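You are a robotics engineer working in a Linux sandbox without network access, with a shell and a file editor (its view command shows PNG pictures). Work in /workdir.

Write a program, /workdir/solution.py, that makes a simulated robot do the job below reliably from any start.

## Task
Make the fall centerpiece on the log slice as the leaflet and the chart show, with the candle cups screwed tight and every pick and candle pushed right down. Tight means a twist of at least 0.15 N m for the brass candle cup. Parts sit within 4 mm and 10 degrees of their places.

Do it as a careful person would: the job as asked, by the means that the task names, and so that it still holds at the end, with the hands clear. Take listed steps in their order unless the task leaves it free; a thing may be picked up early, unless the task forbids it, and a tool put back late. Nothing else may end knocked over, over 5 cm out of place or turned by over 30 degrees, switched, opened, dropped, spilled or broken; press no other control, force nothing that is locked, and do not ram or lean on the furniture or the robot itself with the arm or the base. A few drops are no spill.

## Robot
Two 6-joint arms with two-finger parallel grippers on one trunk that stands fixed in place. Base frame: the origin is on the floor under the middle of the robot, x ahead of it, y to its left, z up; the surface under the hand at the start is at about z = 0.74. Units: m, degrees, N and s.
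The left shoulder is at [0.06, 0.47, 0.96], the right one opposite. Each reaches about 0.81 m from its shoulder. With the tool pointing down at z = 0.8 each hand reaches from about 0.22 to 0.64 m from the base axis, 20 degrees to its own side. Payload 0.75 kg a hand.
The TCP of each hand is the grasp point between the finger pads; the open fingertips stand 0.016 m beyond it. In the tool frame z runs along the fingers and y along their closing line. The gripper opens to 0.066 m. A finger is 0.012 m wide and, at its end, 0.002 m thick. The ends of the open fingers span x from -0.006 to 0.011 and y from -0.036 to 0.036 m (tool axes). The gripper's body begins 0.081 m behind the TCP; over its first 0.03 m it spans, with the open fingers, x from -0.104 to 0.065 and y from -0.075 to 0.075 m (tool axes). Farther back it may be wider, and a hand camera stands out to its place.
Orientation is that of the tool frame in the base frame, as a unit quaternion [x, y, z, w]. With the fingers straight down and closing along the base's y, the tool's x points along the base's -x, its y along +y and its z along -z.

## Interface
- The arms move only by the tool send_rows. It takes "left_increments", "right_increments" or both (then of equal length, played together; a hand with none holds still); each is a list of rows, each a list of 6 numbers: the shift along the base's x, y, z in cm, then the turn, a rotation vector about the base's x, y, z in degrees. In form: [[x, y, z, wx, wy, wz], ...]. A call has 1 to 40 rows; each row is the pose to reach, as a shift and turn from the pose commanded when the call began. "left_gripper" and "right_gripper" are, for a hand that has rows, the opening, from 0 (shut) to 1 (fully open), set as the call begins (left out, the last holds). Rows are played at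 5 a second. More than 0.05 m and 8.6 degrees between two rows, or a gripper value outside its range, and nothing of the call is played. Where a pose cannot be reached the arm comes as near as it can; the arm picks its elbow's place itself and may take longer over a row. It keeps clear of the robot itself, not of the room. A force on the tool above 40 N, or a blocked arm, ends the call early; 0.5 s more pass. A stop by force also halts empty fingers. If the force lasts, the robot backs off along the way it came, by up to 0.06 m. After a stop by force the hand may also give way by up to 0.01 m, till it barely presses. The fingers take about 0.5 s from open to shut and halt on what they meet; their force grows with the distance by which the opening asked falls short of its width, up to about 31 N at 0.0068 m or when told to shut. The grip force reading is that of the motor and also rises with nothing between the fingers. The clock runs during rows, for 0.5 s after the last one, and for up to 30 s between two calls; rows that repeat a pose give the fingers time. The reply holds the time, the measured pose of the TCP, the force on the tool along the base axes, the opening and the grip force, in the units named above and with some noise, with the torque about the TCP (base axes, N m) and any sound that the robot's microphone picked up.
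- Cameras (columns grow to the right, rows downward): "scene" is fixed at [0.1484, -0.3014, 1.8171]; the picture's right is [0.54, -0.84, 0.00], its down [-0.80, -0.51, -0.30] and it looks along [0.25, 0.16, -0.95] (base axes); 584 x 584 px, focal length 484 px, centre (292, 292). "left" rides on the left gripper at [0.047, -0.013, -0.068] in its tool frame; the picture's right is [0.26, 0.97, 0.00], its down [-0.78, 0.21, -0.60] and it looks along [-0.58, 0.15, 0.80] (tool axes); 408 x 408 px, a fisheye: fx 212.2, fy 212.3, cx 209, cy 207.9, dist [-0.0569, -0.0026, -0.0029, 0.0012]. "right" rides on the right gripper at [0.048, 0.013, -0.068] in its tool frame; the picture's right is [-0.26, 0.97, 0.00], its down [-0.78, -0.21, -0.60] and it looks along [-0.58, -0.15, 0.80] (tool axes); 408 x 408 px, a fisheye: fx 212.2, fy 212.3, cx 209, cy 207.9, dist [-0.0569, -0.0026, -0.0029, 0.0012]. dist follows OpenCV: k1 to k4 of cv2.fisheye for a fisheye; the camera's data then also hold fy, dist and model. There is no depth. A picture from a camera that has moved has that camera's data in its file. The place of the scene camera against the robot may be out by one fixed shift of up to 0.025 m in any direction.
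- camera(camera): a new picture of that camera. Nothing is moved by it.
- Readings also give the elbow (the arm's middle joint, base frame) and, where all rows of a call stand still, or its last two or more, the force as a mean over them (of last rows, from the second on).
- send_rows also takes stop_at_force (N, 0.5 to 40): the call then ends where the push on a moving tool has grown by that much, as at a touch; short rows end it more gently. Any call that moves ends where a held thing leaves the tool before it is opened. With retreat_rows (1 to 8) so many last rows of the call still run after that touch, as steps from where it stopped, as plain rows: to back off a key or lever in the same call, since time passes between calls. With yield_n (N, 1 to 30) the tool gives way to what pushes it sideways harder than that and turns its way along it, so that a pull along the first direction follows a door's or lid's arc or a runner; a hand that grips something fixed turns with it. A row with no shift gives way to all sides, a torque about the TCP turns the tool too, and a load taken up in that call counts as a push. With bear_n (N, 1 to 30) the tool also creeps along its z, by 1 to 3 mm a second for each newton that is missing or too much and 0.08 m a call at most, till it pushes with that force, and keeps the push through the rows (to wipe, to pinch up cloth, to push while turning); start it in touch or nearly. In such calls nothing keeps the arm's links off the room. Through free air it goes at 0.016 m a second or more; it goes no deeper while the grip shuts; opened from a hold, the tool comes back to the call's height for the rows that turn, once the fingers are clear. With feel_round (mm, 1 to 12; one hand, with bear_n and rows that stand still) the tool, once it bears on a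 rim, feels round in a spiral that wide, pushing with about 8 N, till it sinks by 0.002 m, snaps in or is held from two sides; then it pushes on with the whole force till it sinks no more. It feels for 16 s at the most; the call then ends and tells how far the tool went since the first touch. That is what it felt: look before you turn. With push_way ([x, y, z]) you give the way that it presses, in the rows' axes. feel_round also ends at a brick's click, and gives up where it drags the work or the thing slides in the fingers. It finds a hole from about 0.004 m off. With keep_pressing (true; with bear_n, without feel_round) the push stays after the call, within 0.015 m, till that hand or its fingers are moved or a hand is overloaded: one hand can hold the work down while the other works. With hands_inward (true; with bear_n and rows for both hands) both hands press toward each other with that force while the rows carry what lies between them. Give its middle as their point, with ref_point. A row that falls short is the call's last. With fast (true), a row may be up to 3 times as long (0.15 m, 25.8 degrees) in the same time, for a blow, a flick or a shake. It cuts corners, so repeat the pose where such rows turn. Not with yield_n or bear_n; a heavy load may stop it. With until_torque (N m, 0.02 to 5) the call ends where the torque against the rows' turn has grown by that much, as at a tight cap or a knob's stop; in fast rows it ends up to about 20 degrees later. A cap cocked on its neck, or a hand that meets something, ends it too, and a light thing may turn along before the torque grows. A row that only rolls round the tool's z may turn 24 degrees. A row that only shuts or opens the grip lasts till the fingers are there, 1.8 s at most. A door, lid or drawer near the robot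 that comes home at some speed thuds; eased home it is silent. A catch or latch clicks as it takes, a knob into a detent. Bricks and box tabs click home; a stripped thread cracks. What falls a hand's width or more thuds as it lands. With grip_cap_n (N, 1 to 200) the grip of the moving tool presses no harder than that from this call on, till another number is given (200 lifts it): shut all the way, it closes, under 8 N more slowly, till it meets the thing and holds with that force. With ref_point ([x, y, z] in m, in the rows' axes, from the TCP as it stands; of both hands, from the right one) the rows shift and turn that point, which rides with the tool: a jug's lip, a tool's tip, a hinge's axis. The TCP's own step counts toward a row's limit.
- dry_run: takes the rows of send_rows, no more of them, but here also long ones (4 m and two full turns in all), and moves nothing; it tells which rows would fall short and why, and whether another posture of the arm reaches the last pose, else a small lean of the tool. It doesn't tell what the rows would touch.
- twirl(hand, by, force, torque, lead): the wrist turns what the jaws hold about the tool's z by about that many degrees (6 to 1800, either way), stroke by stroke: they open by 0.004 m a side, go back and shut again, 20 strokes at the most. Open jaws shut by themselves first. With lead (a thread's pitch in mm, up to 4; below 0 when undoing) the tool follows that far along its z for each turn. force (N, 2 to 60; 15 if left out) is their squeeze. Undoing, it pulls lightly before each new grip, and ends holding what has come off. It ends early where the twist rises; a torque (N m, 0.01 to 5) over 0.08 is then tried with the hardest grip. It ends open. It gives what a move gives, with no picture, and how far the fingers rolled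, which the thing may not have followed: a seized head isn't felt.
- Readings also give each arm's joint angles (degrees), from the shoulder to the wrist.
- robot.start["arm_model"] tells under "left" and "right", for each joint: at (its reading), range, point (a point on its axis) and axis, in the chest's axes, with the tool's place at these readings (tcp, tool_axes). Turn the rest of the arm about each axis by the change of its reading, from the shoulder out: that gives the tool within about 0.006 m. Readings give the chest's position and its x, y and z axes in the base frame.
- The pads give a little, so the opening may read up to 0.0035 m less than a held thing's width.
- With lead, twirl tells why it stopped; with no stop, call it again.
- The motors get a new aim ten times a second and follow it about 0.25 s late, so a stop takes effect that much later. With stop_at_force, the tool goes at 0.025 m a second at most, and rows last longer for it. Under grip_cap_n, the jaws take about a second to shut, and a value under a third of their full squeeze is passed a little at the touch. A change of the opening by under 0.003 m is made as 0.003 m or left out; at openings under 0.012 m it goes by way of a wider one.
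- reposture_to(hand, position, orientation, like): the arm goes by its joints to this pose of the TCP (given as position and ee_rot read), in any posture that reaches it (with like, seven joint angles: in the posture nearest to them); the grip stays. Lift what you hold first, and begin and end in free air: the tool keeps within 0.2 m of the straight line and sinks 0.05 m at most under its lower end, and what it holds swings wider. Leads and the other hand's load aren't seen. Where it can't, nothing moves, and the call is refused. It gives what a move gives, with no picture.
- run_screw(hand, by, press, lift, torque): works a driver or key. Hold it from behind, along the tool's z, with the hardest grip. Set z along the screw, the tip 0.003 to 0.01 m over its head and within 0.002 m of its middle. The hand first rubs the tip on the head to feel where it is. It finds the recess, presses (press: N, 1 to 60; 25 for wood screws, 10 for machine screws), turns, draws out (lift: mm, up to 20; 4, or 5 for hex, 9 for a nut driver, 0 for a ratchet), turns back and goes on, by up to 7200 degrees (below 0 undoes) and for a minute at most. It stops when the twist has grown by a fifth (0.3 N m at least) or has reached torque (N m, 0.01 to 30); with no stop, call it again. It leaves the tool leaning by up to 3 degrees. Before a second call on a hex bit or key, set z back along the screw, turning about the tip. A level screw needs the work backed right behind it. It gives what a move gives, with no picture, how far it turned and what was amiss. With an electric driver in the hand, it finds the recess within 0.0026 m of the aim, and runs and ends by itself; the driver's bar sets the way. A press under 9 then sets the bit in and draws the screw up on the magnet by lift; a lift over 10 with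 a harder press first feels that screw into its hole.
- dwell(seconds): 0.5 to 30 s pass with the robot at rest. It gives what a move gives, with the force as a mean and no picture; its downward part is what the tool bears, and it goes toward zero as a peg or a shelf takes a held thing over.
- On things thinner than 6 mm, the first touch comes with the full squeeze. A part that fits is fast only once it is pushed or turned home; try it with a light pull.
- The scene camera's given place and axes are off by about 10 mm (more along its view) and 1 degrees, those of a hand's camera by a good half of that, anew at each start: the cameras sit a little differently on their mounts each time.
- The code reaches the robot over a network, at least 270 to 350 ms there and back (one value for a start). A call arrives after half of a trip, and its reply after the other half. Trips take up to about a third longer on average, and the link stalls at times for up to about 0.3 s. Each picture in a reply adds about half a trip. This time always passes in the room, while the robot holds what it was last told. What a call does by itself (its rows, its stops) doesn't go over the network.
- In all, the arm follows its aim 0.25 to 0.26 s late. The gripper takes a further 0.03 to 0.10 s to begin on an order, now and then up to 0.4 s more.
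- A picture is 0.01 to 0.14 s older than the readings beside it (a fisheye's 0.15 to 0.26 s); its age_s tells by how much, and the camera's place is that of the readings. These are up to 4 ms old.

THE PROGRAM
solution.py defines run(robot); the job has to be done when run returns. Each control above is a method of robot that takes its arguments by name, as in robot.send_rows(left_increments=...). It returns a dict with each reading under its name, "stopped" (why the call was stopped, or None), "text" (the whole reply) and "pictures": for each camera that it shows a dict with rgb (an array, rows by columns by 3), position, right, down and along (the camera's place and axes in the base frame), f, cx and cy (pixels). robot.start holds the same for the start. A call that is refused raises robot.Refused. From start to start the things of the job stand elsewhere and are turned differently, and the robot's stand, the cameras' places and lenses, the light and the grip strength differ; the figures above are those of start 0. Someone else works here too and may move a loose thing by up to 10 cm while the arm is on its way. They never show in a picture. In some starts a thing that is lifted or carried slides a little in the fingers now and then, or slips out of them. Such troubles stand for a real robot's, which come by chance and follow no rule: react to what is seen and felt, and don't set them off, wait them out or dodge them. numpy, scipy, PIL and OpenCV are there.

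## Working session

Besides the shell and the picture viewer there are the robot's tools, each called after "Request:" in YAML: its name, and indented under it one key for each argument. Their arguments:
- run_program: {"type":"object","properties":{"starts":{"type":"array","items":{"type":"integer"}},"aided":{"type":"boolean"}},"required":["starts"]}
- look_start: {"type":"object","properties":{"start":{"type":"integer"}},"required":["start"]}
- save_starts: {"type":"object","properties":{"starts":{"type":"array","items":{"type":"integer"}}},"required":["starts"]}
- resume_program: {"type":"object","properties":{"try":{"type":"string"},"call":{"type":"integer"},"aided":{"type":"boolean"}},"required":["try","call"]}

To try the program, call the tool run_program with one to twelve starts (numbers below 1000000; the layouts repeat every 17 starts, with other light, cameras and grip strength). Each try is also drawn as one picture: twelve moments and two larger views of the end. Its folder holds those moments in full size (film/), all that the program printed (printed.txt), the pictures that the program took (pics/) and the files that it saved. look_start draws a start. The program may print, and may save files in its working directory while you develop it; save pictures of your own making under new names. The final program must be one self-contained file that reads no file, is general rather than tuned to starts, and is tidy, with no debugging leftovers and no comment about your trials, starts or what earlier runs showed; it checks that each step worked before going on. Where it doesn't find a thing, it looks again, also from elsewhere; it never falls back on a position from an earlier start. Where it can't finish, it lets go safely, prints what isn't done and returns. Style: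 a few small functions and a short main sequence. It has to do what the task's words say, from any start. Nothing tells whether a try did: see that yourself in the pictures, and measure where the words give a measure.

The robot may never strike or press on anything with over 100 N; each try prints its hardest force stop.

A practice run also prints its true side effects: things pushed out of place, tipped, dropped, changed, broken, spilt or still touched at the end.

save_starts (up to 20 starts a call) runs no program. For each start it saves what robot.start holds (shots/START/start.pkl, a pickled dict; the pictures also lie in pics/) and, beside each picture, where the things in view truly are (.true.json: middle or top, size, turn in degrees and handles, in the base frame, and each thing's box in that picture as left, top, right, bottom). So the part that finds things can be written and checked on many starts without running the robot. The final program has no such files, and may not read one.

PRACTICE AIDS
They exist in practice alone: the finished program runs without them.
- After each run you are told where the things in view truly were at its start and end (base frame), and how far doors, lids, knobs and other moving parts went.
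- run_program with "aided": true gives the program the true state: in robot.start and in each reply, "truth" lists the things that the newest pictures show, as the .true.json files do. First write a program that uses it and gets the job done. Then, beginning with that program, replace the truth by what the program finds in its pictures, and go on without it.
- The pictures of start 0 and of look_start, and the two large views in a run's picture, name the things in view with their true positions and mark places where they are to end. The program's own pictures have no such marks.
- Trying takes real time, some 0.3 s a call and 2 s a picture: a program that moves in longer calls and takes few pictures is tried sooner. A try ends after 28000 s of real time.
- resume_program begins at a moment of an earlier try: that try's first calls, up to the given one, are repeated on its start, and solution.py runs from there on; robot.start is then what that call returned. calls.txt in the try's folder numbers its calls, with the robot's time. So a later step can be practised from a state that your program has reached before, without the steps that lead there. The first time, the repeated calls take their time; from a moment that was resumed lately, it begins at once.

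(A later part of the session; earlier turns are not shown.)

```bash
cd /workdir; cat src/e_vision.py src/f_survey.py
```

```text
# ------------------------------------------------------------------ seeing

ANY = (-9, 9)
COLOURS = {  # share of red, share of green, brightness against the table's, roughness
    "orange": ((0.48, 1), (0.283, 0.343), (0.35, 9), ANY),
    "red": ((0.40, 1), (0, 0.277), ANY, ANY),
    "green": ((0, 0.385), (0.362, 1), ANY, ANY),
    "brown": ((0.385, 0.495), (0.287, 0.347), (-9, 0.48), ANY),
    "gold": ((0.42, 1), (0.354, 1), ANY, ANY),
    "wood": ((0.365, 0.46), (0.32, 0.37), (0.5, 9), ANY),
    "slate": ((0, 0.36), (0, 0.357), (-9, 0.52), ANY),
    "brass": ((0.425, 1), (0.335, 1), ANY, ANY),
    "white": ((0, 0.355), (0, 0.357), (0.55, 9), (0.016, 9)),
}
COLOUR_BLUR = np.float32([0.02, 0.015, 0.13, 0.016])
FINGER = ((14, 10, 4), (0, 12, 12), (-20, 20, 22), (-40, 28, 30), (-75, 30, 32))  # z, half width, thickness in mm


def blur(image, sigma):
    return cv2.GaussianBlur(image, (0, 0), sigma)


def table_grey(views):
    """What the table's grey looks like in these pictures."""
    c = np.vstack([view.rgb[clear_pixels(view) > 0][::23] for view in views]) + 1.0
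    return np.median(c[(c.max(1) < 1.35 * c.min(1)) & (c.mean(1) > 70)], 0)


def clear_pixels(view):
    """1 where neither the lens's edge nor a finger of either hand is in the way."""
    size = len(view.rgb)
    clear = cv2.circle(np.zeros((size, size), np.uint8), (size // 2, size // 2), int(0.49 * size), 1, -1)
    clear[int(0.87 * size):] = 0
    for tool, width in view.hands:
        for side in (-1, 1):
            inner = 500 * width - 1.5
            cuts = [block(np.linspace(-x, x, 5), side * (inner + np.linspace(0, t, 3)), z) for z, x, t in FINGER]
            for a, b in zip(cuts, cuts[1:]):
                points = apply(tool, np.vstack([a, b]))
                if angle(points.mean(0) - view.T[:3, 3], view.T[:3, 2]) < 75:
                    cv2.fillConvexPoly(clear, cv2.convexHull(view.project(points).astype(np.int32)), 0)
    return clear.astype(np.float32)


@lru_cache(maxsize=34)
def tones(view):
    """For each pixel: the four measures of COLOURS, and whether it is clear."""
    c = (blur(view.rgb.astype(np.float32), 0.7) + 2) / np.float32(view.arm.white)
    total = c.sum(2)
    red, green, light = c[..., 0] / total, c[..., 1] / total, np.log(total)
    grey = cv2.erode(np.float32((red < 0.355) & (green < 0.357) & (total > 1.4)), disc(2))
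    smooth = blur(light * grey, 2) / (blur(grey, 2) + 1e-3)
    rough = blur(np.abs(light - smooth) * grey, 2.5) / (blur(grey, 2.5) + 0.1)
    return np.dstack([red, green, total / 3, rough]), clear_pixels(view)


def share(values, colour):
    """How far these tones are of the colour, from 0 to 1."""
    low, high = np.float32(COLOURS[colour]).T
    return np.clip(np.minimum(values - low, high - values) / COLOUR_BLUR + 0.5, 0, 1).prod(-1)


def sample(image, view, points):
    pixels = view.project(points).astype(np.float32)
    return cv2.remap(image, pixels.reshape(len(pixels), -1, 2), None, cv2.INTER_LINEAR).reshape(
        pixels.shape[:-1] + image.shape[2:])


class Patch:
    """What a view shows round a point, on a plane square to the line of sight; all in the frame `frame`."""

    def __init__(self, view, point, half, frame=np.eye(4), count=44):
        self.eye = apply(inverse(frame), view.T[:3, 3])
        self.distance = norm(point - self.eye)
        self.axes = np.array([*across(unit(point - self.eye)), unit(point - self.eye)])
        self.half, self.count, self.step = half, count, 2 * half / (count - 1)
        self.grid = np.stack(np.meshgrid(*[np.linspace(-half, half, count)] * 2), -1).reshape(-1, 2)
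        points = apply(frame, point + self.grid @ self.axes[:2])
        self.tones, self.clear = (sample(image, view, points) for image in tones(view))

    def coloured(self, colour):
        """Each sample's share of a colour; the sign's letters and a cup's hollow are filled in."""
        values = share(self.tones, colour)
        if colour in ("slate", "gold"):
            square = values.reshape(self.count, -1)
            values = cv2.morphologyEx(square, cv2.MORPH_CLOSE, disc(round(0.008 / self.step))).ravel()
        return values

    def leave_out(self, background, colours):
        """Leaves out the samples that are as in the background and of these colours there."""
        unchanged = norm((self.tones - background.tones)[:, :3] / COLOUR_BLUR[:3]) < 1.5
        for colour in colours:
            self.clear[unchanged & (share(background.tones, colour) > 0.2)] = 0

    def flat(self, points):
        p = (points - self.eye) @ self.axes.T
        return p[..., :2] * self.distance / p[..., 2:]

    def outside(self, points):
        """How far each sample lies outside the outline of a convex solid."""
        flat = self.flat(points)
        hull = flat[cv2.convexHull(np.float32(flat), returnPoints=False)[:, 0]]
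        normals = unit((np.roll(hull, -1, 0) - hull)[:, ::-1] * [1, -1])
        return (self.grid @ normals.T - np.sum(hull * normals, 1)).max(1)

    def at(self, values, points):
        """Samples' values where these points show."""
        where = (self.flat(points) + self.half) / self.step
        return ndimage.map_coordinates(values.reshape(self.count, -1), np.moveaxis(where[..., ::-1], -1, 0), order=1)


def fit_solids(patches, pieces, T, turns=(0, 0, 0), edges=(0.004, 0.0012), shift=0.01, slack=0):
    """Moves a part till its outlines match the patches. Pieces are (colour, solid, solid whose outline doesn't
    count); `turns` and `shift` tell how far its pose may be out, `slack` how far all pictures may be out sideways.
    Gives the pose and the likeness, from 0 to 1."""
    seen = np.concatenate([patch.coloured(colour) for colour, _, _ in pieces for patch in patches])
    clear = np.concatenate([patch.clear for patch in patches] * len(pieces)) > 0.5
    scale = np.r_[np.ones(3) * shift, np.radians(turns), slack]
    free = np.eye(7)[scale > 0] * scale

    def outside(x, which=1):
        x = x @ free
        return np.concatenate([np.ones(len(patch.grid)) if piece[which] is None else
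                               patch.outside(apply(T @ pose6(x), piece[which]) + x[6] * patch.axes[0])
                               for piece in pieces for patch in patches])

    x = np.zeros(len(free))
    for edge in edges:
        used = clear & (outside(x) < 0.004 + 2 * edge) & (outside(x, 2) > 0.002)
        x = least_squares(lambda x: np.r_[(np.clip(0.5 - outside(x) / (2 * edge), 0, 1) - seen)[used], x],
                          x, max_nfev=8, xtol=1e-2, ftol=1e-3, x_scale=1.0).x
    inner, outer = used & (outside(x) < -0.0005), used & (outside(x) > 0.0015)
    if slack: note("   slack %.1f mm" % (1000 * (x @ free)[6]))
    return T @ pose6(x @ free), seen[inner].sum() / (inner.sum() + 5) - seen[outer].sum() / (outer.sum() + 5)


def stem_direction(patches, kind, centre, ways):
    """Of these directions, the one along which a pick's stem shows best, and how well, from 0 to 1."""
    points = centre + ways[:, None] * (kind.tip[2] - np.array([0.016, 0.011, 0.006]))[:, None]
    found, tried = 0, 1
    for patch in patches:
        free = patch.clear * (norm(patch.grid - patch.flat(centre)) > (kind.radius + 0.002 if kind is HYDRANGEA else 0))
        free *= 1 - share(patch.tones, kind.colour) * (kind is not HYDRANGEA and kind is not WHITE_ROSE)
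        found = found + patch.at(share(patch.tones, "green") * free, points).sum(1)
        tried = tried + patch.at(free, points).sum(1)
    score = found / (tried + 0.5 * len(patches))
    return unit(np.maximum(score - 0.7 * score.max(), 0) @ ways + 1e-9 * ways[0]), score.max()


def good_views(views, point, count):
    """The views that show a point best: near, and from different sides."""
    def worth(view):
        pixel = view.project(point)
        shown = norm(pixel - view.centre) < 185 and tones(view)[1][int(pixel[1]), int(pixel[0])]
        return shown * (1.5 - 0.01 * max(0, angle(point - view.T[:3, 3], -UP) - 40)) / norm(point - view.T[:3, 3])
    return [view for view in sorted(views, key=worth, reverse=True)[:count] if worth(view) > 0]


def locate_pick(kind, views, point):
    head = [(kind.colour, kind.head, None)]
    patches = [Patch(view, point, 0.05, count=36) for view in views]
    T, likeness = fit_solids(patches, head, pose(point, hand_turn(90)), edges=(0.006, 0.002))
    if likeness < 0.4:
        return Part(kind, T, likeness)
    patches = [Patch(view, T[:3, 3], 0.048, count=56) for view in views]
    way, shown = stem_direction(patches, kind, T[:3, 3], directions(1500))
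    if shown < 0.25:
        return Part(kind, T, likeness - 0.3 * (T[2, 3] < TABLE_Z + 0.02))
    both = head + [("green", kind.foot, kind.head)]
    T, _ = fit_solids(patches, both, pointed(T, way), (30, 30, 0), (0.003, 0.0015))
    return Part(kind, T, fit_solids(patches, head, T, edges=(0.002,))[1])


def lettering(patches, T, side):
    """How much chalk shows on one face of the sign."""
    face = apply(T, block(np.linspace(-14, 14, 9), 3 * side, np.linspace(-6, 12, 7)))
    facing = [patch for patch in patches if side * unit(patch.eye - T[:3, 3]) @ T[:3, 1] > 0.25]
    return np.mean([1 - patch.at(share(patch.tones, "slate"), face) for patch in facing]) if facing else 0


def locate(kind, views, point):
    """Fits a part of this kind near the point, however it stands or lies. None if fewer than two views show it."""
    views = good_views(views, point, 6)
    if len(views) < 2:
        return None
    if kind.is_pick:
        return locate_pick(kind, views, point)
    patches = [Patch(view, point, 0.085 if kind is CANDLE else 0.05) for view in views]
    head = [(kind.colour, kind.head, solid((50, 12), (79, 12)) if kind is CANDLE else None)]
    part = Part(kind, *fit_solids(patches, head, pose(point, hand_turn(90)), (0, 0, 40 * (kind is SIGN))))
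    if kind is CUP:
        floor = min((TABLE_Z, LOG_Z + 0.002), key=lambda z: abs(z + kind.tip[2] - part.centre[2]))
        standing = shifted(part.T, (floor + kind.tip[2] - part.centre[2]) * UP)
        part.T, part.likeness = fit_solids(patches, head, standing, shift=(0.01, 0.01, 0))
    if kind is SIGN:
        front, back = (lettering(patches, part.T, side) for side in (1, -1))
        part.T = part.T @ pose([0, 0, 0], rot_z(np.pi * (back > front + 0.1)))
        part.likeness -= 0.3 * (max(front, back) < 0.15)
    return part
# ------------------------------------------------------------------ survey

def sweep(arm, log):
    """Pictures of the table on this arm's side of the log, from a grid of places above it."""
    views, side = [], SIDE[arm.hand]
    for row, y in enumerate((0.10, 0.23, 0.36, 0.49)):
        for x in (-0.18, -0.07, 0.04, 0.15)[::(-1) ** row]:
            target = np.r_[log[:2, 3] + [x, y * side], TABLE_Z]
            outward = target - shoulder(arm.hand)
            lean = np.clip(90 * (norm(outward[:2]) - 0.38), -12, 25)
            q = within_reach(arm, camera_pose(arm, target, heading_of(outward), lean, 0, 0.33, (-0.15, 0, 1)), 1.0)
            if q is not None:
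                arm.swing(q, rest=3)
                views.append(arm.look())
    arm.white = table_grey(views)
    return views


def pile_up(views, layers, corner, shape, step):
    """Sums, at a lattice of points, the images that `layers` makes of each view."""
    axes = [c + s * np.arange(n) for c, n, s in zip(corner, shape, step)]
    total = np.zeros(shape + layers(views[0]).shape[2:], np.float32)
    for view in views:
        i, j = (np.flatnonzero(np.abs(axes[k] - view.T[k, 3]) < 0.33) for k in (0, 1))
        if len(i) and len(j):
            points = np.stack(np.meshgrid(axes[0][i], axes[1][j], axes[2], indexing="ij"), -1)
            total[i[0]:i[-1] + 1, j[0]:j[-1] + 1] += sample(layers(view), view, points)
    return total


def spot_parts(views, log, kind):
    """The parts of a kind that these views show, the likeliest first."""
    def layers(view):
        values, clear = tones(view)
        return np.dstack([share(values, kind.colour) * clear, clear])

    corner, step = np.r_[0.14, log[1, 3] - 0.68, 0.746], np.array([0.005, 0.005, 0.012])
    total = pile_up(views, layers, corner, (int((log[0, 3] + 0.1) / 0.005), 272, 10), step)
    coloured, size = total[..., 0] / (total[..., 1] + 0.7), 1.8 if kind.is_pick else 1.0
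    blob = ndimage.gaussian_filter(coloured, (size, size, 0.5)) - ndimage.gaussian_filter(coloured, (5, 5, 0.5))
    peaks = np.argwhere((blob == ndimage.maximum_filter(blob, (7, 7, 19))) & (blob > 0.2))
    peaks = sorted(peaks, key=lambda p: -blob[tuple(p)])[:kind.count + 5]
    found = [part for part in (locate(kind, views, corner + step * p) for p in peaks) if part]
    for part in found:
        x, _, z = part.centre
        on_the_chart = x > log[0, 3] + 0.17 + 0.58 * (z - TABLE_Z)
        too_high = z > LOG_Z + 0.01 + kind.tip[2] * np.cos(np.radians(min(part.tilt, 50)))
        too_low = min(z, apply(part.T, kind.tip)[2] + 0.022) < TABLE_Z
        part.likeness -= 0.45 * (on_the_chart or too_high or too_low or x < 0.17)
    parts = []
    for part in sorted(found, key=lambda part: -part.likeness):
        if part.likeness > 0.5 and all(norm(part.centre - p.centre) > 0.025 for p in parts):
            parts.append(part)
    return parts


def relief(views, log):
    """Heights of whatever stands on the table, from where the views' patterns agree: (corner, step, heights)."""
    def layers(view):
        light = np.log(view.rgb.mean(2, dtype=np.float32) + 10)
        clear = cv2.erode(tones(view)[1], disc(4))
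        pattern = np.tanh((blur(light, 1.8) - blur(light, 4.5)) / 0.03) * clear
        return np.dstack([pattern, pattern ** 2, clear])

    corner, step = np.r_[0.14, log[1, 3] - 0.75, TABLE_Z], 0.005
    total, squares, count = np.moveaxis(pile_up(views, layers, corner, (120, 300, 22), [step] * 3), -1, 0)
    pairs = np.maximum(count - 1, 0)
    agreement = (ndimage.gaussian_filter(total ** 2 - squares, 1.3)
                 / (ndimage.gaussian_filter((squares + 0.15 * count) * pairs, 1.3) + 3))
    heights = ndimage.median_filter(agreement.argmax(2) * (agreement.max(2) > 0.3), 3)
    return corner, step, TABLE_Z + step * heights
```

```bash
cd /workdir; cat src/g_plan.py src/h_handle.py
```

```text
# ---------------------------------------------------- the table, and planning

LEANS = (-35, -25, -15, -7, 0, 7, 14, 21, 27, 32, 37, 42, 50, 60)
SLANTS = (0, -10, 10, -20, 20)  # sideways, for picks
GIVE = 4  # degrees that a part may lean as it goes in
REGRIP, HALT, HOPELESS = 12, 12, 60  # costs, on a scale where a millimetre too near to something counts 1


class Seat:
    """Where a part belongs: its mouth in the log's frame, and how deep the part's tip goes in."""

    def __init__(self, kind, mouth, depth):
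        self.kind, self.mouth, self.depth = kind, np.array(mouth), depth


class Scene:
    """What is known of the table: the log, the parts, their seats, and whatever else is in the way."""

    def __init__(self, log):
        self.log, self.parts, self.bad_grasps, self.surveys = log, [], [], 0
        chart = 2 * (WHITE_ROSE, PUMPKIN, CONE, RED_ROSE, PUMPKIN, HYDRANGEA)
        seats = [Seat(kind, hole, 0.02) for kind, hole in zip((SIGN,) + chart, HOLES)]
        seats += [Seat(CUP, stud + 0.008 * UP, 0.0045) for stud in STUDS]
        seats += [Seat(CANDLE, stud + 0.033 * UP, 0.0205) for stud in STUDS]
        self.seats = sorted(seats, key=lambda seat: (KINDS.index(seat.kind), -round(seat.mouth[0], 3), seat.mouth[1]))

    def update(self, parts, relief):
        self.parts = parts
        log = self.log
        self.back = max([log[0, 3] + 0.18] + [part.centre[0] + 0.05 for part in parts])
        self.corner, self.step, heights = relief
        cells = self.corner[:2] + self.step * np.moveaxis(np.indices(heights.shape), 0, -1)
        heights = np.where(norm(cells - log[:2, 3]) < 0.185, TABLE_Z, ndimage.grey_erosion(heights, 3))
        for part in parts:
            in_rack = part.tilt < 10 and part.kind is not CUP
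            near = norm(cells - part.centre[:2]) < (0.055 if in_rack else 0.04)
            heights[near] = np.minimum(heights[near], RACK_Z if in_rack else TABLE_Z)
        free = TABLE_Z + self.step * np.arange(40) > (heights - 1.0 * (heights < TABLE_Z + 0.008))[..., None]
        self.room = np.float32(self.step * (ndimage.distance_transform_edt(free) - ndimage.distance_transform_edt(~free)))

    def seated(self, seat, spin=90):
        """The pose of a part in its seat."""
        return self.log @ pose(seat.mouth + (seat.kind.tip[2] - seat.depth) * UP, hand_turn(spin))

    def move_log(self, log):
        for part in self.parts:
            if part.seat:
                part.T = log @ inverse(self.log) @ part.T
        self.log = log

    def clearance(self, points, skip=None):
        """How far each set of points (the last axis but one) stays from everything."""
        x, z = points[..., 0], points[..., 2]
        cell = np.clip(np.rint((points - self.corner) / self.step).astype(int), 0, np.array(self.room.shape) - 1)
        gaps = [z - TABLE_Z + 0.005, self.room[cell[..., 0], cell[..., 1], cell[..., 2]] + 0.002,
                np.maximum(z - LOG_Z + 0.005, norm(points[..., :2] - self.log[:2, 3]) - LOG_RADIUS),
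                np.maximum(self.back + 0.47 * (z - TABLE_Z) - x, z - 1.0)]
        gap = np.min(gaps, 0)
        for part in self.parts:
            near = norm(points - part.centre) < 0.1
            if part is not skip and near.any():
                for shape in (part.kind.head, part.kind.foot):
                    gap[near] = np.minimum(gap[near], distance_to(shape, part.T, points[near]))
        return gap.min(-1)


def finger_points(opening, levels=(14, 8, 0, -10, -20, -32, -45, -62), across=3):
    """Points on the fingers, in the tool's frame; the opening and the levels along z are in mm."""
    z, half_width, thickness = (-45, -20, 0, 8, 14), (27, 18, 10, 9, 7), (28, 20, 10, 4, 2)
    return np.vstack([block(np.linspace(-1, 1, across) * np.interp(level, z, half_width),
                            side * (opening / 2 + np.linspace(0, np.interp(level, z, thickness), across - 1)), level)
                      for level in levels for side in (-1, 1)])


@lru_cache(maxsize=None)
def hand_points(*openings):
    """Points on the hand, in the tool's frame, with the fingers at these openings in mm."""
    rail = block((-22, 0, 22), np.linspace(-78, 78, 10), (-100, -78))
    cameras = block((30, 48, 65), np.linspace(-32, 32, 5), (-100, -85, -70))
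    mount = block(np.linspace(-115, -40, 5), (-30, -10, 10, 30), (-140, -98))
    wrist = solid(*[(z, 40) for z in (-125, -160, -200)])[::2]
    return np.vstack([finger_points(opening) for opening in openings] + [rail, cameras, mount, wrist])


def opening_for(kind, hold, spare=0):
    """The opening, in mm, that a part held so takes up, and some to spare."""
    return min(round(1000 * np.ptp(apply(hold, kind.head)[:, 1])) + spare, 66)


def awkwardness(arm, T, rise):
    """The cost of a posture from which the hand has to rise; infinite beyond reach."""
    q = reach(arm.hand, T)
    if q is None or reach(arm.hand, shifted(T, rise * UP)) is None:
        return np.inf
    lean = angle(T[:3, 2], -UP)
    strain = np.maximum(0, [40, 32, -100, -160] - np.degrees([q[2], q[4], -abs(q[3]), -abs(q[5])])) @ [0.25, 0.3, 0.1, 0.3]
    if T[0, 3] < 0.34:
        x, _, z = apply(forward(arm.hand, q - joint_error(q, arm.model)), [0, 0, -0.09])
        strain += 2000 * max(0, 0.008 - 0.67 * (x - 0.24) - 0.74 * (z - 0.85))  # the robot's frame at the table's edge
    return strain + 0.1 * lean + 0.01 * max(0, lean - 25) ** 2


def crowding(gap):
    """The cost of coming this near to something."""
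    return np.maximum(0, 9 - 1000 * gap) + 4 * np.maximum(0, 2 - 1000 * gap)


def pose_costs(scene, arm, part, poses, holds, spare, rise):
    """The cost of each pose for a hand that holds the part so, or opens round it."""
    costs = np.array([awkwardness(arm, T, rise) for T in poses])
    fit = np.flatnonzero(np.isfinite(costs))
    if len(fit):
        points = [apply(poses[i], hand_points(*(opening_for(part.kind, holds[i], s) for s in (spare, 0)))) for i in fit]
        costs[fit] += crowding(scene.clearance(np.array(points), part))
    return costs


def gap_round(kind, hold, opening, way=UP):
    """How near the hand comes to a part as it slides over it along `way`, a direction in the tool's axes."""
    points = np.vstack([hand_points(opening) - back * way for back in (0, 0.01)])
    return min(distance_to(shape, hold, points).min() for shape in (kind.head, kind.foot))


def way_out(T):
    """The way by which the fingers slide off what is between them: upward, in their own plane."""
    return unit(UP - T[2, 1] * T[:3, 1])


def slants(kind):
    return [turn([np.radians(slant), 0, 0]) for slant in (SLANTS if kind.is_pick else [0])]


def grasps(scene, arm, part):
    """Ways to grip a part where it is, the best first: (cost, the tool's pose)."""
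    kind = part.kind
    first = heading_of(part.T[:3, 0] if part.tilt < 8 else part.axis)
    poses = [pose(part.centre + 0.003 * UP * kind.is_pick, hand_turn(first + heading, lean) @ slant)
             for heading in range(0, 360, 90 if kind is SIGN else 15) for lean in LEANS
             for slant in slants(kind)[:5 if part.tilt < 8 else 1]]
    holds = [inverse(T) @ part.T for T in poses]
    costs = pose_costs(scene, arm, part, poses, holds, 18, 0.04)
    for i in np.flatnonzero(costs < HOPELESS):
        T, hold = poses[i], holds[i]
        costs[i] += (20 if kind.is_pick else 600) * hold[1, 2] ** 2
        costs[i] += crowding(gap_round(kind, hold, opening_for(kind, hold, 18), -way_out(T) @ T[:3, :3]) + 0.004)
        costs[i] += 10 * sum(norm(bad[:3, 3] - part.centre) < 0.02 and angle(T[:3, 0], bad[:3, 0]) < 25
                             for bad in scene.bad_grasps)
    return [(costs[i], poses[i]) for i in np.argsort(costs) if costs[i] < HOPELESS]


def placing(scene, arm, part, hold, seat, give=0):
    """The best way to seat a part that is held so, if need be with a lean of `give` degrees: (cost, the tool's pose)."""
    tip = part.kind.tip
    leans = [np.zeros(3)] + (list(np.radians(give) * directions(12)) if give else [])
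    upright = [scene.seated(seat, spin) for spin in ([90] if part.kind is SIGN else range(0, 360, 10))]
    poses = [T @ pose(tip, turn(lean)) @ pose(-tip) @ inverse(hold) for lean in leans for T in upright]
    costs = pose_costs(scene, arm, part, poses, [hold] * len(poses), 8, seat.depth + 0.02)
    costs[len(upright):] += give
    return costs.min() + 20 * hold[1, 2] ** 2, poses[costs.argmin()]


def upright_holds(kind):
    return [inverse(pose([0, 0, -0.003 * kind.is_pick], rot_z(spin) @ rot_y(-np.radians(lean)) @ slant))
            for lean in LEANS for slant in slants(kind) for spin in ((0, np.pi) if kind is SIGN else (0,))]


def best_hold(scene, arm, part, seat):
    """The hold from which a part is best seated: (cost, hold)."""
    return min(((placing(scene, arm, part, hold, seat)[0], hold) for hold in upright_holds(part.kind)),
               key=lambda option: option[0])


def plan_move(scene, arm, part, seat):
    """The best grasp for taking a part to a seat with one arm, regripped on the way if need be: (cost, pose)."""
    options = grasps(scene, arm, part)
    if not options:
        return np.inf, None
    least = best_hold(scene, arm, part, seat)[0]
    best, known = (options[0][0] + least + REGRIP + HOPELESS * (part.kind in (CUP, CANDLE)), options[0][1]), {}
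    for cost, T in options:
        if cost + least >= best[0]:
            break
        hold = inverse(T) @ part.T
        key = tuple(np.rint(20 * hold[:3, 1:3] if part.kind is SIGN else 20 * hold[:3, 2]).ravel())
        if key not in known:
            known[key] = placing(scene, arm, part, hold, seat)[0]
        if cost + known[key] < best[0]:
            best = (cost + known[key], T)
    return best


def halts(scene, seat):
    """Free places on the log where one hand can leave a part for the other."""
    if seat.kind is CUP:
        return [Seat(CUP, point, 0.0) for point in ring(0.09, [-90, -45, 0, 45, 90])]
    alike = [s for s in scene.seats if s.kind is seat.kind or s.kind.is_pick and seat.kind.is_pick]
    return [Seat(seat.kind, s.mouth, s.depth) for s in alike if s is not seat
            and all(norm(part.centre - scene.seated(s)[:3, 3]) > 0.03 for part in scene.parts if part.kind is not CUP)]


def plan(scene, arms, part, seat):
    """Which arm takes a part next, by what grasp and where to: to its seat, or to a halt on the way."""
    options = [plan_move(scene, arm, part, seat) + (arm, seat) for arm in arms]
    near, far = sorted(arms, key=lambda arm: norm(part.centre - shoulder(arm.hand)))
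    if min(option[0] for option in options) > HALT:
        def remoteness(halt):
            return max(norm(scene.seated(halt)[:3, 3] - shoulder(arm.hand)) for arm in arms)

        for halt in sorted(halts(scene, seat), key=remoteness)[:3]:
            cost, grasp = plan_move(scene, near, part, halt)
            now, part.T = part.T, scene.seated(halt)
            onward = min(plan_move(scene, arm, part, seat)[0] for arm in (far, near))
            part.T = now
            options.append((cost + HALT + onward, grasp, near, halt))
    cost, grasp, arm, goal = min(options, key=lambda option: option[0])
    if cost > 2 * HOPELESS:
        raise Trouble("no way to take the %s to its place" % part.kind.name)
    note("plan", part.kind.name, arm.hand, "halt" * (goal is not seat), np.round([o[0] for o in options], 1))
    return arm, grasp, goal
# ------------------------------------------------- taking and holding parts

def travel(scene, arm, T, load=(), **options):
    """Goes up, over and down to a pose, or as near as it can; `load`: points of what the hand holds."""
    cloud = np.vstack([hand_points(round(1000 * arm.width)), np.reshape(load, (-1, 3))])
    top = height = max(apply(part.T, part.kind.head)[:, 2].max() for part in scene.parts) + 0.02

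    def raised(T, height):
        q = within_reach(arm, T, T[2, 3] + height - apply(T, cloud)[:, 2].min())
        if q is None:
            raise Trouble("the way is out of reach")
        return q

    for _ in range(4):
        start, end = raised(arm.tool, height), raised(T, height)
        dip = top - min(apply(forward(arm.hand, q), cloud)[:, 2].min() for q in np.linspace(start, end, 12))
        if dip < 0.005:
            break
        height += dip
    moved = np.abs(start - arm.joints).max() < 0.01 or arm.line(forward(arm.hand, start), step=0.02)
    if not (moved and arm.swing(end, **options) and arm.line(forward(arm.hand, raised(T, 0)), step=0.015, rest=3)):
        raise Trouble("the arm was stopped on its way")


def displacement(part, view):
    """How far a picture shows a part to be from where it is thought, level; None if it isn't there."""
    kind = part.kind
    hidden = solid((50, 12), (79, 12)) if kind is CANDLE else None
    T, likeness = fit_solids([Patch(view, part.centre, 0.07 if kind is CANDLE else 0.045)],
                             [(kind.colour, kind.head, hidden)], part.T)
    sight = unit(T[:3, 3] - view.T[:3, 3])
    change = T[:3, 3] - part.centre
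    change -= sight * (change @ sight)
    note("  there: likeness %.2f change" % likeness, (1000 * change).round(1))
    return change * [1, 1, 0] if likeness > 0.4 and norm(change) < 0.008 else None


def is_there(scene, arm, part):
    """Whether a part that was just let go is seen in its place, from where the hand is or else from farther off."""
    if displacement(part, arm.look()) is not None:
        return True
    poses = [camera_pose(arm, part.centre, heading, 35, 0, 0.27, (-0.1, 0, 1)) for heading in (0, 35, -35, 180, 145, -145)]
    travel(scene, arm, min(poses, key=lambda T: awkwardness(arm, T, 0)))
    return displacement(part, arm.look()) is not None


def reach_for(scene, arm, part, grasp):
    """Brings the open fingers down round a part, after a last look at it; gives its pose in the tool's frame."""
    hold, out = inverse(grasp) @ part.T, way_out(grasp)
    park(arm.other)
    travel(scene, arm, shifted(grasp, 0.075 * out), opening=opening_for(part.kind, hold, 18) / 1000, grip_cap_n=200)
    change = displacement(part, arm.look())
    if change is None:
        scene.bad_grasps.append(grasp)
        raise Trouble("the %s is not where it was" % part.kind.name)
    part.T, grasp = shifted(part.T, change), shifted(grasp, change)
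    arm.line(shifted(grasp, 0.04 * out))
    if not arm.line(shifted(grasp, 0.008 * out), step=0.006, stop_at_force=12) or \
            arm.lower(np.zeros(3), grasp[:3, 3], force=8) > grasp[2, 3] + 0.004:
        scene.bad_grasps.append(grasp)
        st(arm, "  met")
        raise Trouble("the fingers met something beside the %s" % part.kind.name)
    return inverse(arm.tool) @ part.T


def take(scene, arm, part, grasp):
    """Grips a part and lifts it out."""
    hold = reach_for(scene, arm, part, grasp)
    st(arm, "  at part")
    arm.grip(0, part.kind.squeeze)
    st(arm, "  gripped")
    part.arm, part.hold, part.seat = arm, shifted(hold, [0, -hold[1, 3], 0]), None
    free = arm.line(shifted(arm.tool, 0.04 * UP), step=0.005, stop_at_force=25)
    st(arm, "  lifted")
    note("  pre", (1e3 * hold[:3, 3]).round(1), hold[:3, 2].round(3))
    if not free:
        part.arm = None
        raise Trouble("the %s is stuck" % part.kind.name)
    if not holding(arm, part.kind):
        scene.bad_grasps.append(grasp)
    check_held(part)


def holding(arm, kind):
    return arm.width > (0.002 if kind is SIGN else 0.008)


def check_held(part):
    if not holding(part.arm, part.kind):
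        part.arm = None
        raise Trouble("the %s is not in the fingers" % part.kind.name)


def measure(scene, part):
    """Shows a held part to the other hand's camera from all round, to learn just how it is held."""
    arm, watcher, kind = part.arm, part.arm.other, part.kind
    foot = apply(part.hold, kind.tip - [0, 0, 0.01])
    places = [at_station(arm, roll * np.sign(arm.joints[5]), foot) for roll in (140, 70, 0, -70, -140)]
    park(watcher)
    travel(scene, arm, backed(places[0], 0.08), apply(part.hold, kind.body))
    check_held(part)
    watcher.swing(backward(watcher.hand, at_station(watcher, None, [0.02, 0, 0.075])), rest=3, opening=0.066)
    background, patches = watcher.look(), []
    for T in places:
        arm.swing(backward(arm.hand, T), rest=3)
        check_held(part)
        patch, empty = (Patch(view, foot, 0.055 if kind is CANDLE else 0.038, arm.tool, 72)
                        for view in (watcher.look(), background))
        patch.leave_out(empty, [kind.foot_colour, kind.colour] if kind is SIGN else [kind.foot_colour])
        patches.append(patch)
    keep(patches, kind, part.hold)
    part.hold = fit_hold(patches, kind, part.hold)


def fit_hold(patches, kind, hold):
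    """The pose in the hand that the patches show; the one assumed so far if they don't show it well."""
    start, turns = hold, (5, 5, 0)
    pieces = {CUP: [("brass", kind.body, None)],
              SIGN: [("wood", kind.foot, kind.head), ("slate", kind.head, kind.foot)],
              CANDLE: [("brass", kind.foot, solid((0, 13), (25, 13)))]}.get(kind)
    if kind.is_pick:
        ways = directions(3000)
        way, _ = stem_direction(patches, kind, hold[:3, 3], ways[angle(ways, hold[:3, 2]) < 60])
        start, turns = pointed(hold, way), (15, 15, 0)
        pieces = [("green", kind.foot, np.vstack([1.1 * kind.head, solid((1000 * kind.tip[2] - 19, 9))]))]
    fitted, likeness = fit_solids(patches, pieces, start, turns, (0.003, 0.0015, 0.0008), shift=0.005, slack=0.003)
    note("  hold: likeness %.2f centre" % likeness, (1000 * fitted[:3, 3]).round(1), "tip", (1000 * apply(fitted, kind.tip)).round(1), "axis", fitted[:3, 2].round(3))
    return fitted if likeness > 0.3 else hold


def let_go(part):
    arm, part.arm = part.arm, None
    arm.grip(opening_for(part.kind, part.hold, 8) / 1000)
    arm.line(shifted(arm.tool, 0.04 * way_out(arm.tool)), step=0.006)


def set_down(scene, part):
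    """Leaves a held part on a free spot of the table, on its foot if the hold allows."""
    arm, body = part.arm, apply(part.hold, part.kind.body)
    upright = align(part.hold[:3, 2], UP + 1e-6) if part.hold[2, 2] > 0.7 else np.eye(3)
    height = TABLE_Z + max((body @ upright[2]).max(), 0.02)
    spots = scene.log[:3, 3] * [1, 1, 0] + block(np.arange(-140, 90, 25), SIDE[arm.hand] * np.arange(200, 520, 25), 0)
    room = scene.clearance(spots[:, None] + solid((790, 0), (790, 35), (790, 60)), part)
    poses = [pose(spot + height * UP, hand_turn(heading) @ upright) for spot in spots for heading in range(0, 360, 60)]
    costs = pose_costs(scene, arm, part, poses, [part.hold] * len(poses), 8, 0.06) - 1000 * np.repeat(room, 6)
    T = poses[costs.argmin()]
    park(arm.other)
    travel(scene, arm, shifted(T, 0.025 * UP), body)
    arm.lower(np.zeros(3), T[:3, 3] - 0.01 * UP, force=4)
    let_go(part)
```

```bash
cd /workdir; cat src/i_regrip.py src/j_insert.py src/k_main.py
```

```text
# ------------------------------------------- turning a part, from hand to hand

def stem_holds(kind):
    """Holds on the end of a part's stem, from below and aslant."""
    turns = [rot_z(np.radians(spin)) @ rot_y(np.radians(180 - slant))
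             for spin in range(0, 360, 180 if kind is SIGN else 20) for slant in (-80, -65, -50, -35, 35, 50, 65, 80)]
    return [inverse(pose(kind.tip - [0, 0, 0.007 + kind.foot[:, 1].max() / 2] - 0.009 * R[:, 2], R)) for R in turns]


def gap_between(hold, opening, other_hold, other_opening):
    """How near two hands come to each other on one part."""
    relative = hold @ inverse(other_hold)
    fingers = [finger_points(width, range(14, -30, -4), 5) for width in (opening, other_opening)]
    bodies = [hand_points(width) for width in (opening, other_opening)]
    rear = bodies[0][:, 2] < -0.04
    return min(cdist(fingers[0], apply(relative, fingers[1])).min(),
               cdist(bodies[0][rear], apply(relative, bodies[1])).min() - 0.02)


def meetings(kind, giver, hold, opening, wanted, taker_opening):
    """Ways to pass a part to the other hand in one of the wanted holds, the best first:
    (cost, the giver's pose, the taker's hold)."""
    options, over = [], np.array([0, -SIDE[giver.hand], 0])
    for other in wanted:
        a, b = hold[2, :3], other[2, :3]
        if not 100 < angle(a, b) < 155:
            continue
        R = np.c_[over, -UP, np.cross(over, -UP)] @ np.array([unit(a - b), unit(a + b), unit(np.cross(a, b))])
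        for yaw in (0, 0.3, -0.3):
            T = pose(STATION - 0.05 * UP, rot_z(yaw) @ R)
            if all(reach(arm.hand, backed(T @ inverse(h), by)) is not None
                   for arm, h in ((giver, hold), (giver.other, other)) for by in (0, 0.09)):
                cost = crowding(gap_between(hold, opening, other, taker_opening)) + 0.05 * abs(angle(a, b) - 115)
                cost += crowding(gap_round(kind, other, taker_opening) + 0.004)
                options.append((cost, T @ inverse(hold), other))
                break
    return sorted(options, key=lambda option: option[0])


def hand_over(part, place, wanted, opening, squeeze):
    """The other hand takes the part in the wanted hold, and the first lets go and draws back.
    False if its fingers came upon nothing; the first then keeps the part."""
    giver, taker = part.arm, part.arm.other
    taker.line(backed(taker.tool, 0.05))
    giver.swing(backward(giver.hand, place), rest=3)
    grasp = giver.tool @ part.hold @ inverse(wanted)
    arrived = taker.swing(backward(taker.hand, backed(grasp, 0.09)), opening=opening / 1000, grip_cap_n=200) and \
        taker.line(backed(grasp, 0.025), step=0.008) and taker.line(grasp, step=0.003, rest=2) and taker.line(grasp, rest=2)
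    st(taker, "  taker off %s" % (1000 * (inverse(grasp) @ taker.tool)[:3, 3]).round(1))
    if not arrived or taker.grip(0, squeeze) < 0.0007:
        st(taker, "  taker missed")
        taker.grip(opening / 1000)
        taker.line(backed(taker.tool, 0.08))
        return False
    st(taker, "  taker shut")
    hold = inverse(taker.tool) @ giver.tool @ part.hold
    giver.grip(min(giver.width + 0.018, 0.066))
    part.arm, part.hold = taker, hold
    giver.line(backed(giver.tool, 0.08), step=0.006)
    return True


def regrip(part, hold):
    """Changes the hold on a part: the other hand has it by the stem meanwhile."""
    arm, kind = part.arm, part.kind
    narrow = round(2000 * kind.foot[:, 1].max()) + 14
    before, after = opening_for(kind, part.hold, 14), opening_for(kind, hold, 18)
    wanted = [hold @ pose([0, 0, 0], rot_z(spin)) for spin in np.radians([0] if kind is SIGN else range(0, 360, 20))]
    options = [(first[0] + second[0], first, second)
               for first in meetings(kind, arm, part.hold, before, stem_holds(kind), narrow)[:8]
               for second in meetings(kind, arm.other, first[2], narrow, wanted, after)[:1]]
    if not options:
        raise Trouble("the %s can't be turned in the hands" % kind.name)
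    _, first, second = min(options, key=lambda option: option[0])
    note("  regrip", first[0], second[0])
    if hand_over(part, *first[1:], narrow, 30) and not hand_over(part, *second[1:], after, kind.squeeze):
        raise Trouble("the %s could not be passed from hand to hand" % kind.name)
# ------------------------------------------------------------- seating parts

POKES = ring(0.001 * np.sqrt(np.arange(11))[:, None], 137.5 * np.arange(11))


def sight_holes(scene, view, point):
    """Corrects the log's pose by the holes in a picture, chiefly by those near a point."""
    spots = apply(inverse(scene.log), view.on_level(dark_spots(view.rgb), LOG_Z))
    gaps = cdist(HOLES, spots) if len(spots) else np.ones((len(HOLES), 1))
    seen = gaps.min(1) < 0.01
    if not seen.any():
        return False
    holes, spots = HOLES[seen], spots[gaps.argmin(1)[seen]]
    trust = 1 / (0.0003 + 0.01 * norm(holes - point))[:, None]
    x = least_squares(lambda x: np.r_[(trust * (holes @ rot_z(x[2]).T + np.r_[x[:2], 0] - spots)).ravel(), x * [100, 100, 30]],
                      np.zeros(3), loss="soft_l1").x
    note("  holes", np.flatnonzero(seen), (1000 * x).round(1))
    scene.move_log(scene.log @ pose(np.r_[x[:2], 0], rot_z(x[2])))
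    return True


def sight_seat(scene, part, seat):
    """Corrects the log's pose by a look at the seat from the hand that holds the part."""
    view = part.arm.look()
    if seat.kind is not CANDLE:
        return sight_holes(scene, view, seat.mouth)
    cup = scene.log @ pose(seat.mouth * [1, 1, 0] + CUP.tip[2] * UP, hand_turn(0))
    candle = apply(inverse(cup) @ part.arm.tool @ part.hold, 1.1 * CANDLE.body)
    T, likeness = fit_solids([Patch(view, cup[:3, 3], 0.035, count=64)], [("gold", CUP.head, candle)], cup,
                             shift=(0.005, 0.005, 0), edges=(0.003, 0.001))
    note("  cup", likeness, 1000 * (T - cup)[:3, 3])
    if likeness > 0.4:
        scene.move_log(shifted(scene.log, T[:3, 3] - cup[:3, 3]))
    return likeness > 0.4


def enter(arm, tip, mouth, pokes):
    """Lets the tip down at these places round a mouth, till it sinks well below the rim."""
    rim = mouth[2] - 0.003
    for offset in pokes:
        low = arm.lower(tip, mouth + offset - 0.012 * UP)
        st(arm, "  poke %s" % (1000 * (apply(arm.tool, tip) - mouth)).round(1))
        if not rim - 0.003 < low < mouth[2] + 0.009:
            return low < rim
        rim = max(rim, low)
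        arm.line(shifted(arm.tool, (rim + 0.008 - low) * UP), step=0.004)
    return False


def insert(scene, part, seat, attempt):
    """Puts a held part into its seat and pushes it right down. False if it didn't go in; it is then lifted clear."""
    arm, kind, tip = part.arm, part.kind, apply(part.hold, part.kind.tip)
    in_log = inverse(scene.log) @ placing(scene, arm, part, part.hold, seat, GIVE)[1]
    T = scene.log @ in_log
    aside = 0.022 * unit(T[:3, 0] * [1, 1, 0]) * (part.hold[0, 2] < 0.3)
    park(arm.other)
    travel(scene, arm, shifted(T, (seat.depth + 0.04) * UP - aside), apply(part.hold, kind.body))
    check_held(part)
    if not sight_seat(scene, part, seat):
        raise Trouble("the place for the %s is not to be seen" % kind.name)
    T, mouth, pokes = scene.log @ in_log, apply(scene.log, seat.mouth), POKES @ rot_z(attempt)
    if kind is CUP:  # it sinks so little that the stud's top is felt first, to compare
        pokes = np.vstack([0.005 * T[:3, 1] * [1, 1, 0], pokes])
    near = all(arm.line(shifted(T, (seat.depth + gap) * UP), step=0.005, stop_at_force=14) for gap in (0.02, 0.012))
    if near and (seat.depth == 0 or enter(arm, tip, mouth, pokes)):
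        low = arm.lower(tip, np.r_[apply(arm.tool, tip)[:2], mouth[2] - seat.depth - 0.008], force=kind.push)
        st(arm, "  pushed %s" % (1000 * (apply(arm.tool, tip) - mouth)).round(1))
        check_held(part)
        if low < mouth[2] - seat.depth + 0.0065:
            return True
    arm.line(shifted(arm.tool, 0.035 * UP), step=0.005)
    return False


def move(scene, part, arm, grasp, seat):
    """Takes a part, learns how it is held, turns it in the hands if need be, and leaves it in a seat."""
    take(scene, arm, part, grasp)
    least, better = best_hold(scene, arm, part, seat)
    for attempt in range(6):
        measure(scene, part)
        cost = placing(scene, arm, part, part.hold, seat, GIVE)[0]
        note("  cost %.1f least %.1f" % (cost, least))
        if cost > least + REGRIP * (1 + attempt):
            regrip(part, better)
        elif insert(scene, part, seat, attempt):
            part.T = scene.seated(seat)
            let_go(part)
            if not is_there(scene, arm, part):
                raise Trouble("the %s did not stay in its place" % part.kind.name)
            part.seat = seat
            return
    raise Trouble("the %s does not go into its place" % part.kind.name)


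# ------------------------------------------------------------- screwing cups

TIGHT = 0.16  # N m as the wrist reads it at rest, after a higher peak at which the fingers slip
STRIDE = 6  # degrees a row


def best_stroke(scene, arms, cup):
    """The arm, and the poses in which it turns a cup clockwise, as far as it can in one grip."""
    options = []
    for arm in arms:
        for lean in LEANS[2:-3]:
            poses = [pose(cup.centre, hand_turn(heading, lean)) for heading in range(360, -360, -STRIDE)]
            costs = pose_costs(scene, arm, cup, poses, [inverse(T) @ cup.T for T in poses], 14, 0.03)
            first = 0
            for i, T in enumerate(poses):
                if costs[i] > 10:
                    first = i + 1
                elif i > first and np.abs(backward(arm.hand, T) - backward(arm.hand, poses[i - 1])).max() > 0.3:
                    first = i
                elif 4 < i - first < 45:
                    options.append((costs[first:i + 1].max() + 40 / (i - first), arm, poses[first:i + 1]))
    if not options:
        raise Trouble("no hand can turn the candle cup")
    return min(options, key=lambda option: option[0])[1:]


def twist(arm):
    """The torque that the hand puts on what it holds, clockwise as seen from the wrist."""
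    return -np.dot(arm.reply[arm.hand + "_ft_torque"], arm.tool[:3, 2])


def is_tight(arm, path):
    """Creeps along the start of a stroke, and tells whether the cup holds against it."""
    creep, twists = path[0] + np.outer(np.arange(8) / 4, path[1] - path[0]), []
    for step in zip(creep, creep[1:]):
        arm.follow(step)
        twists.append(twist(arm))
    st(arm, "  creep %s" % np.round(twists, 2))
    return np.mean(twists[2:]) > TIGHT


def screw(scene, arms, cup):
    """Turns a cup down its stud stroke by stroke, with the hardest grip, till it is tight.
    If it only spins, it is not on the thread, and counts as loose again."""
    arm, poses = best_stroke(scene, arms, cup)
    stroke = [inverse(cup.T) @ T for T in poses]
    note("  screw", arm.hand, len(poses), angle(poses[0][:3, 2], -UP))
    reach_for(scene, arm, cup, poses[0])
    turned = stops = 0
    while turned < 6 * 360:
        sunk = np.minimum(turned + STRIDE * np.arange(len(stroke)), 1050) / 300000
        path = np.array([backward(arm.hand, shifted(cup.T @ T, -UP * down)) for T, down in zip(stroke, sunk)])
        arm.follow([arm.joints, path[0]], rest=2)
        arm.grip(0)
        st(arm, "  grip")
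        if not holding(arm, CUP):
            raise Trouble("the candle cup is not in the fingers")
        if stops and is_tight(arm, path) or stops > 2:
            cup.T = shifted(cup.T, UP * (LOG_Z + CUP.tip[2] - cup.centre[2]))
            break
        free = arm.follow(path, until_torque=0.12) and twist(arm) < TIGHT
        row = max(1, norm(path - arm.joints).argmin())
        turned, stops = turned + STRIDE * row, 0 if free else 1 + stops * (row < 10)
        st(arm, "  stroke to %d twist %.2f" % (turned, twist(arm)))
        arm.grip(0.042)
        arm.follow([arm.joints, *path[row::-1]])
    else:
        cup.seat = None
    arm.grip(0.042)
    arm.line(shifted(arm.tool, 0.04 * UP), step=0.006)
# ------------------------------------------------------------ the whole job

def survey(scene, arms):
    """Looks over the whole table: finds the parts that are not yet in their seats, and what is in the way."""
    views, aside = [], 0.03 * level(137.5 * scene.surveys) * (scene.surveys > 0)
    scene.surveys += 1
    for arm in arms:
        park(arm.other)
        views += sweep(arm, shifted(scene.log, aside))
    follow_log(scene, views)
    parts = [part for part in scene.parts if part.seat]
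    found = [part for kind in KINDS for part in spot_parts(views, scene.log, kind)]
    for part in sorted(found, key=lambda part: -part.likeness):
        if sum(p.kind is part.kind for p in parts) < part.kind.count and not any(overlap(part, p) for p in parts):
            part.seat = seat_of(scene, part)
            parts.append(part)
    scene.update(parts, relief(views, scene.log))
    saved(scene, arms, views)


def follow_log(scene, views):
    """Takes up the log's new place if its holes show that it has been moved."""
    found = [search_log(view, scene.log) + (view,) for view in good_views(views, scene.log[:3, 3], 5)]
    log, holes, _, view = max(found, key=lambda match: len(match[1]))
    note("  log", len(holes), None if log is None else 1000 * (flat(log) - scene.log)[:2, 3])
    if len(holes) >= 5 and norm(apply(flat(log), HOLES) - apply(scene.log, HOLES)).max() > 0.006:
        scene.move_log(flat(log))
        sight_holes(scene, view, np.zeros(3))


def seat_of(scene, part):
    """The seat that a part is found to sit in, if any."""
    for seat in scene.seats:
        if seat.kind is part.kind and (np.abs(part.centre - scene.seated(seat)[:3, 3]) < [0.006, 0.006, 0.008]).all():
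            part.T = scene.seated(seat)
            return seat
    return None


def overlap(a, b):
    return min(distance_to(shape, b.T, a.centre) for shape in (b.kind.head, b.kind.foot)) < 0.006


def part_for(scene, seat):
    """The part for a seat: one that is on the log already, or else its share from right to left."""
    parts = [part for part in scene.parts if part.kind is seat.kind and (part.seat is seat or part.seat not in scene.seats)]
    if not parts:
        raise Trouble("a %s is not to be seen" % seat.kind.name)
    on_log = [part for part in parts if norm((part.centre - scene.log[:3, 3])[:2]) < LOG_RADIUS]
    if on_log:
        return min(on_log, key=lambda part: norm(part.centre - scene.seated(seat)[:3, 3]))
    seats = [s for s in scene.seats if s.kind is seat.kind and all(part.seat is not s for part in scene.parts)]
    rank = sum(s.mouth[1] < seat.mouth[1] for s in seats)
    return sorted(parts, key=lambda part: part.centre[1])[min(rank, len(parts) - 1)]


def free_hands(scene, arms):
    """Lays down whatever is held and draws both arms back."""
    for part in scene.parts:
        if part.arm:
            set_down(scene, part)
    for arm in arms:
        if arm.tool[2, 3] < 0.9:
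            arm.grip(arm.width + 0.008)
        park(arm)


def fill(scene, arms, seat):
    """Gets a part into this seat; after any trouble it looks the table over and begins again."""
    lost = not scene.parts
    for _ in range(7):
        try:
            if lost:
                free_hands(scene, arms)
                survey(scene, arms)
                lost = False
            part = part_for(scene, seat)
            if part.seat is not seat:
                move(scene, part, *plan(scene, arms, part, seat))
            if part.seat is seat and part.kind is CUP:
                screw(scene, arms, part)
            if part.seat is seat:
                done(scene, arms, part)
                return
        except Trouble as trouble:
            print("Looking again, as %s." % trouble)
            note("TROUBLE", trouble)
            lost = True
    raise Trouble("a %s could not be put in its place" % seat.kind.name)


def run(robot):
    arms = right, left = Arm(robot, "right"), Arm(robot, "left")
    right.other, left.other = left, right
    scene = Scene(np.eye(4))
    to_do = list(scene.seats)
    try:
        try:
            scene.log = calibrate(arms)
            while to_do:
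                fill(scene, arms, to_do[0])
                to_do.pop(0)
        finally:
            free_hands(scene, arms)
    except Trouble as trouble:
        print("Stopped, as %s." % trouble)
    print("Not done: %s." % ", ".join(seat.kind.name for seat in to_do) if to_do else "The centerpiece is done.")
```

```bash
cd /workdir; ls runs | tail -25; ls runs/033_start112 | head -30; python3 cnotes.py 033_start112 | head -90 | cut -c1-200
```

```text
027_start15
028_start15
029_start15
030_start0
030_start13
030_start15
030_start9
031_start0
031_start13
031_start15
031_start9
032_start0
032_start13
032_start15
032_start9
033_start103
033_start104
033_start105
033_start106
033_start107
033_start108
033_start109
033_start110
033_start112
033_start113
calls.txt
film
film.png
log.pkl
notes.txt
patch01.pkl
patch02.pkl
patch03.pkl
pics
printed.txt
snap0161.pkl
snap0294.pkl
snap0419.pkl
snap0577.pkl
snap0651.pkl
snap0725.pkl
snap0799.pkl
snap0873.pkl
snap0947.pkl
solution.py
views0161.pkl
views0577.pkl
views0651.pkl
views0725.pkl
views0799.pkl
views0873.pkl
views0947.pkl
== 033_start112
 #161
5 cup R c4 w27 H98(1,0,-1|6) . p(0.7,0.7,-4) P-4 Sr23/14 creep1080:0.21 ok #294
44 cup R c0 w28 H97(3,0,-2|0) . p(-0.1,0.4,-4) P-4 Sr45/0 creep1074:0.25 ok #419
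75 cup L c4 w27 H96(-1,0,-2|24) . p(0.4,-0.5,-3) P-3 Sr45/0 !!94 candle cup is not in fingers #577 Sr45/0 t0/1 !!100 ndle cup is not where it was #651 Sr45/0 t0/0 !!106 ndle cup is not where it was #7
```

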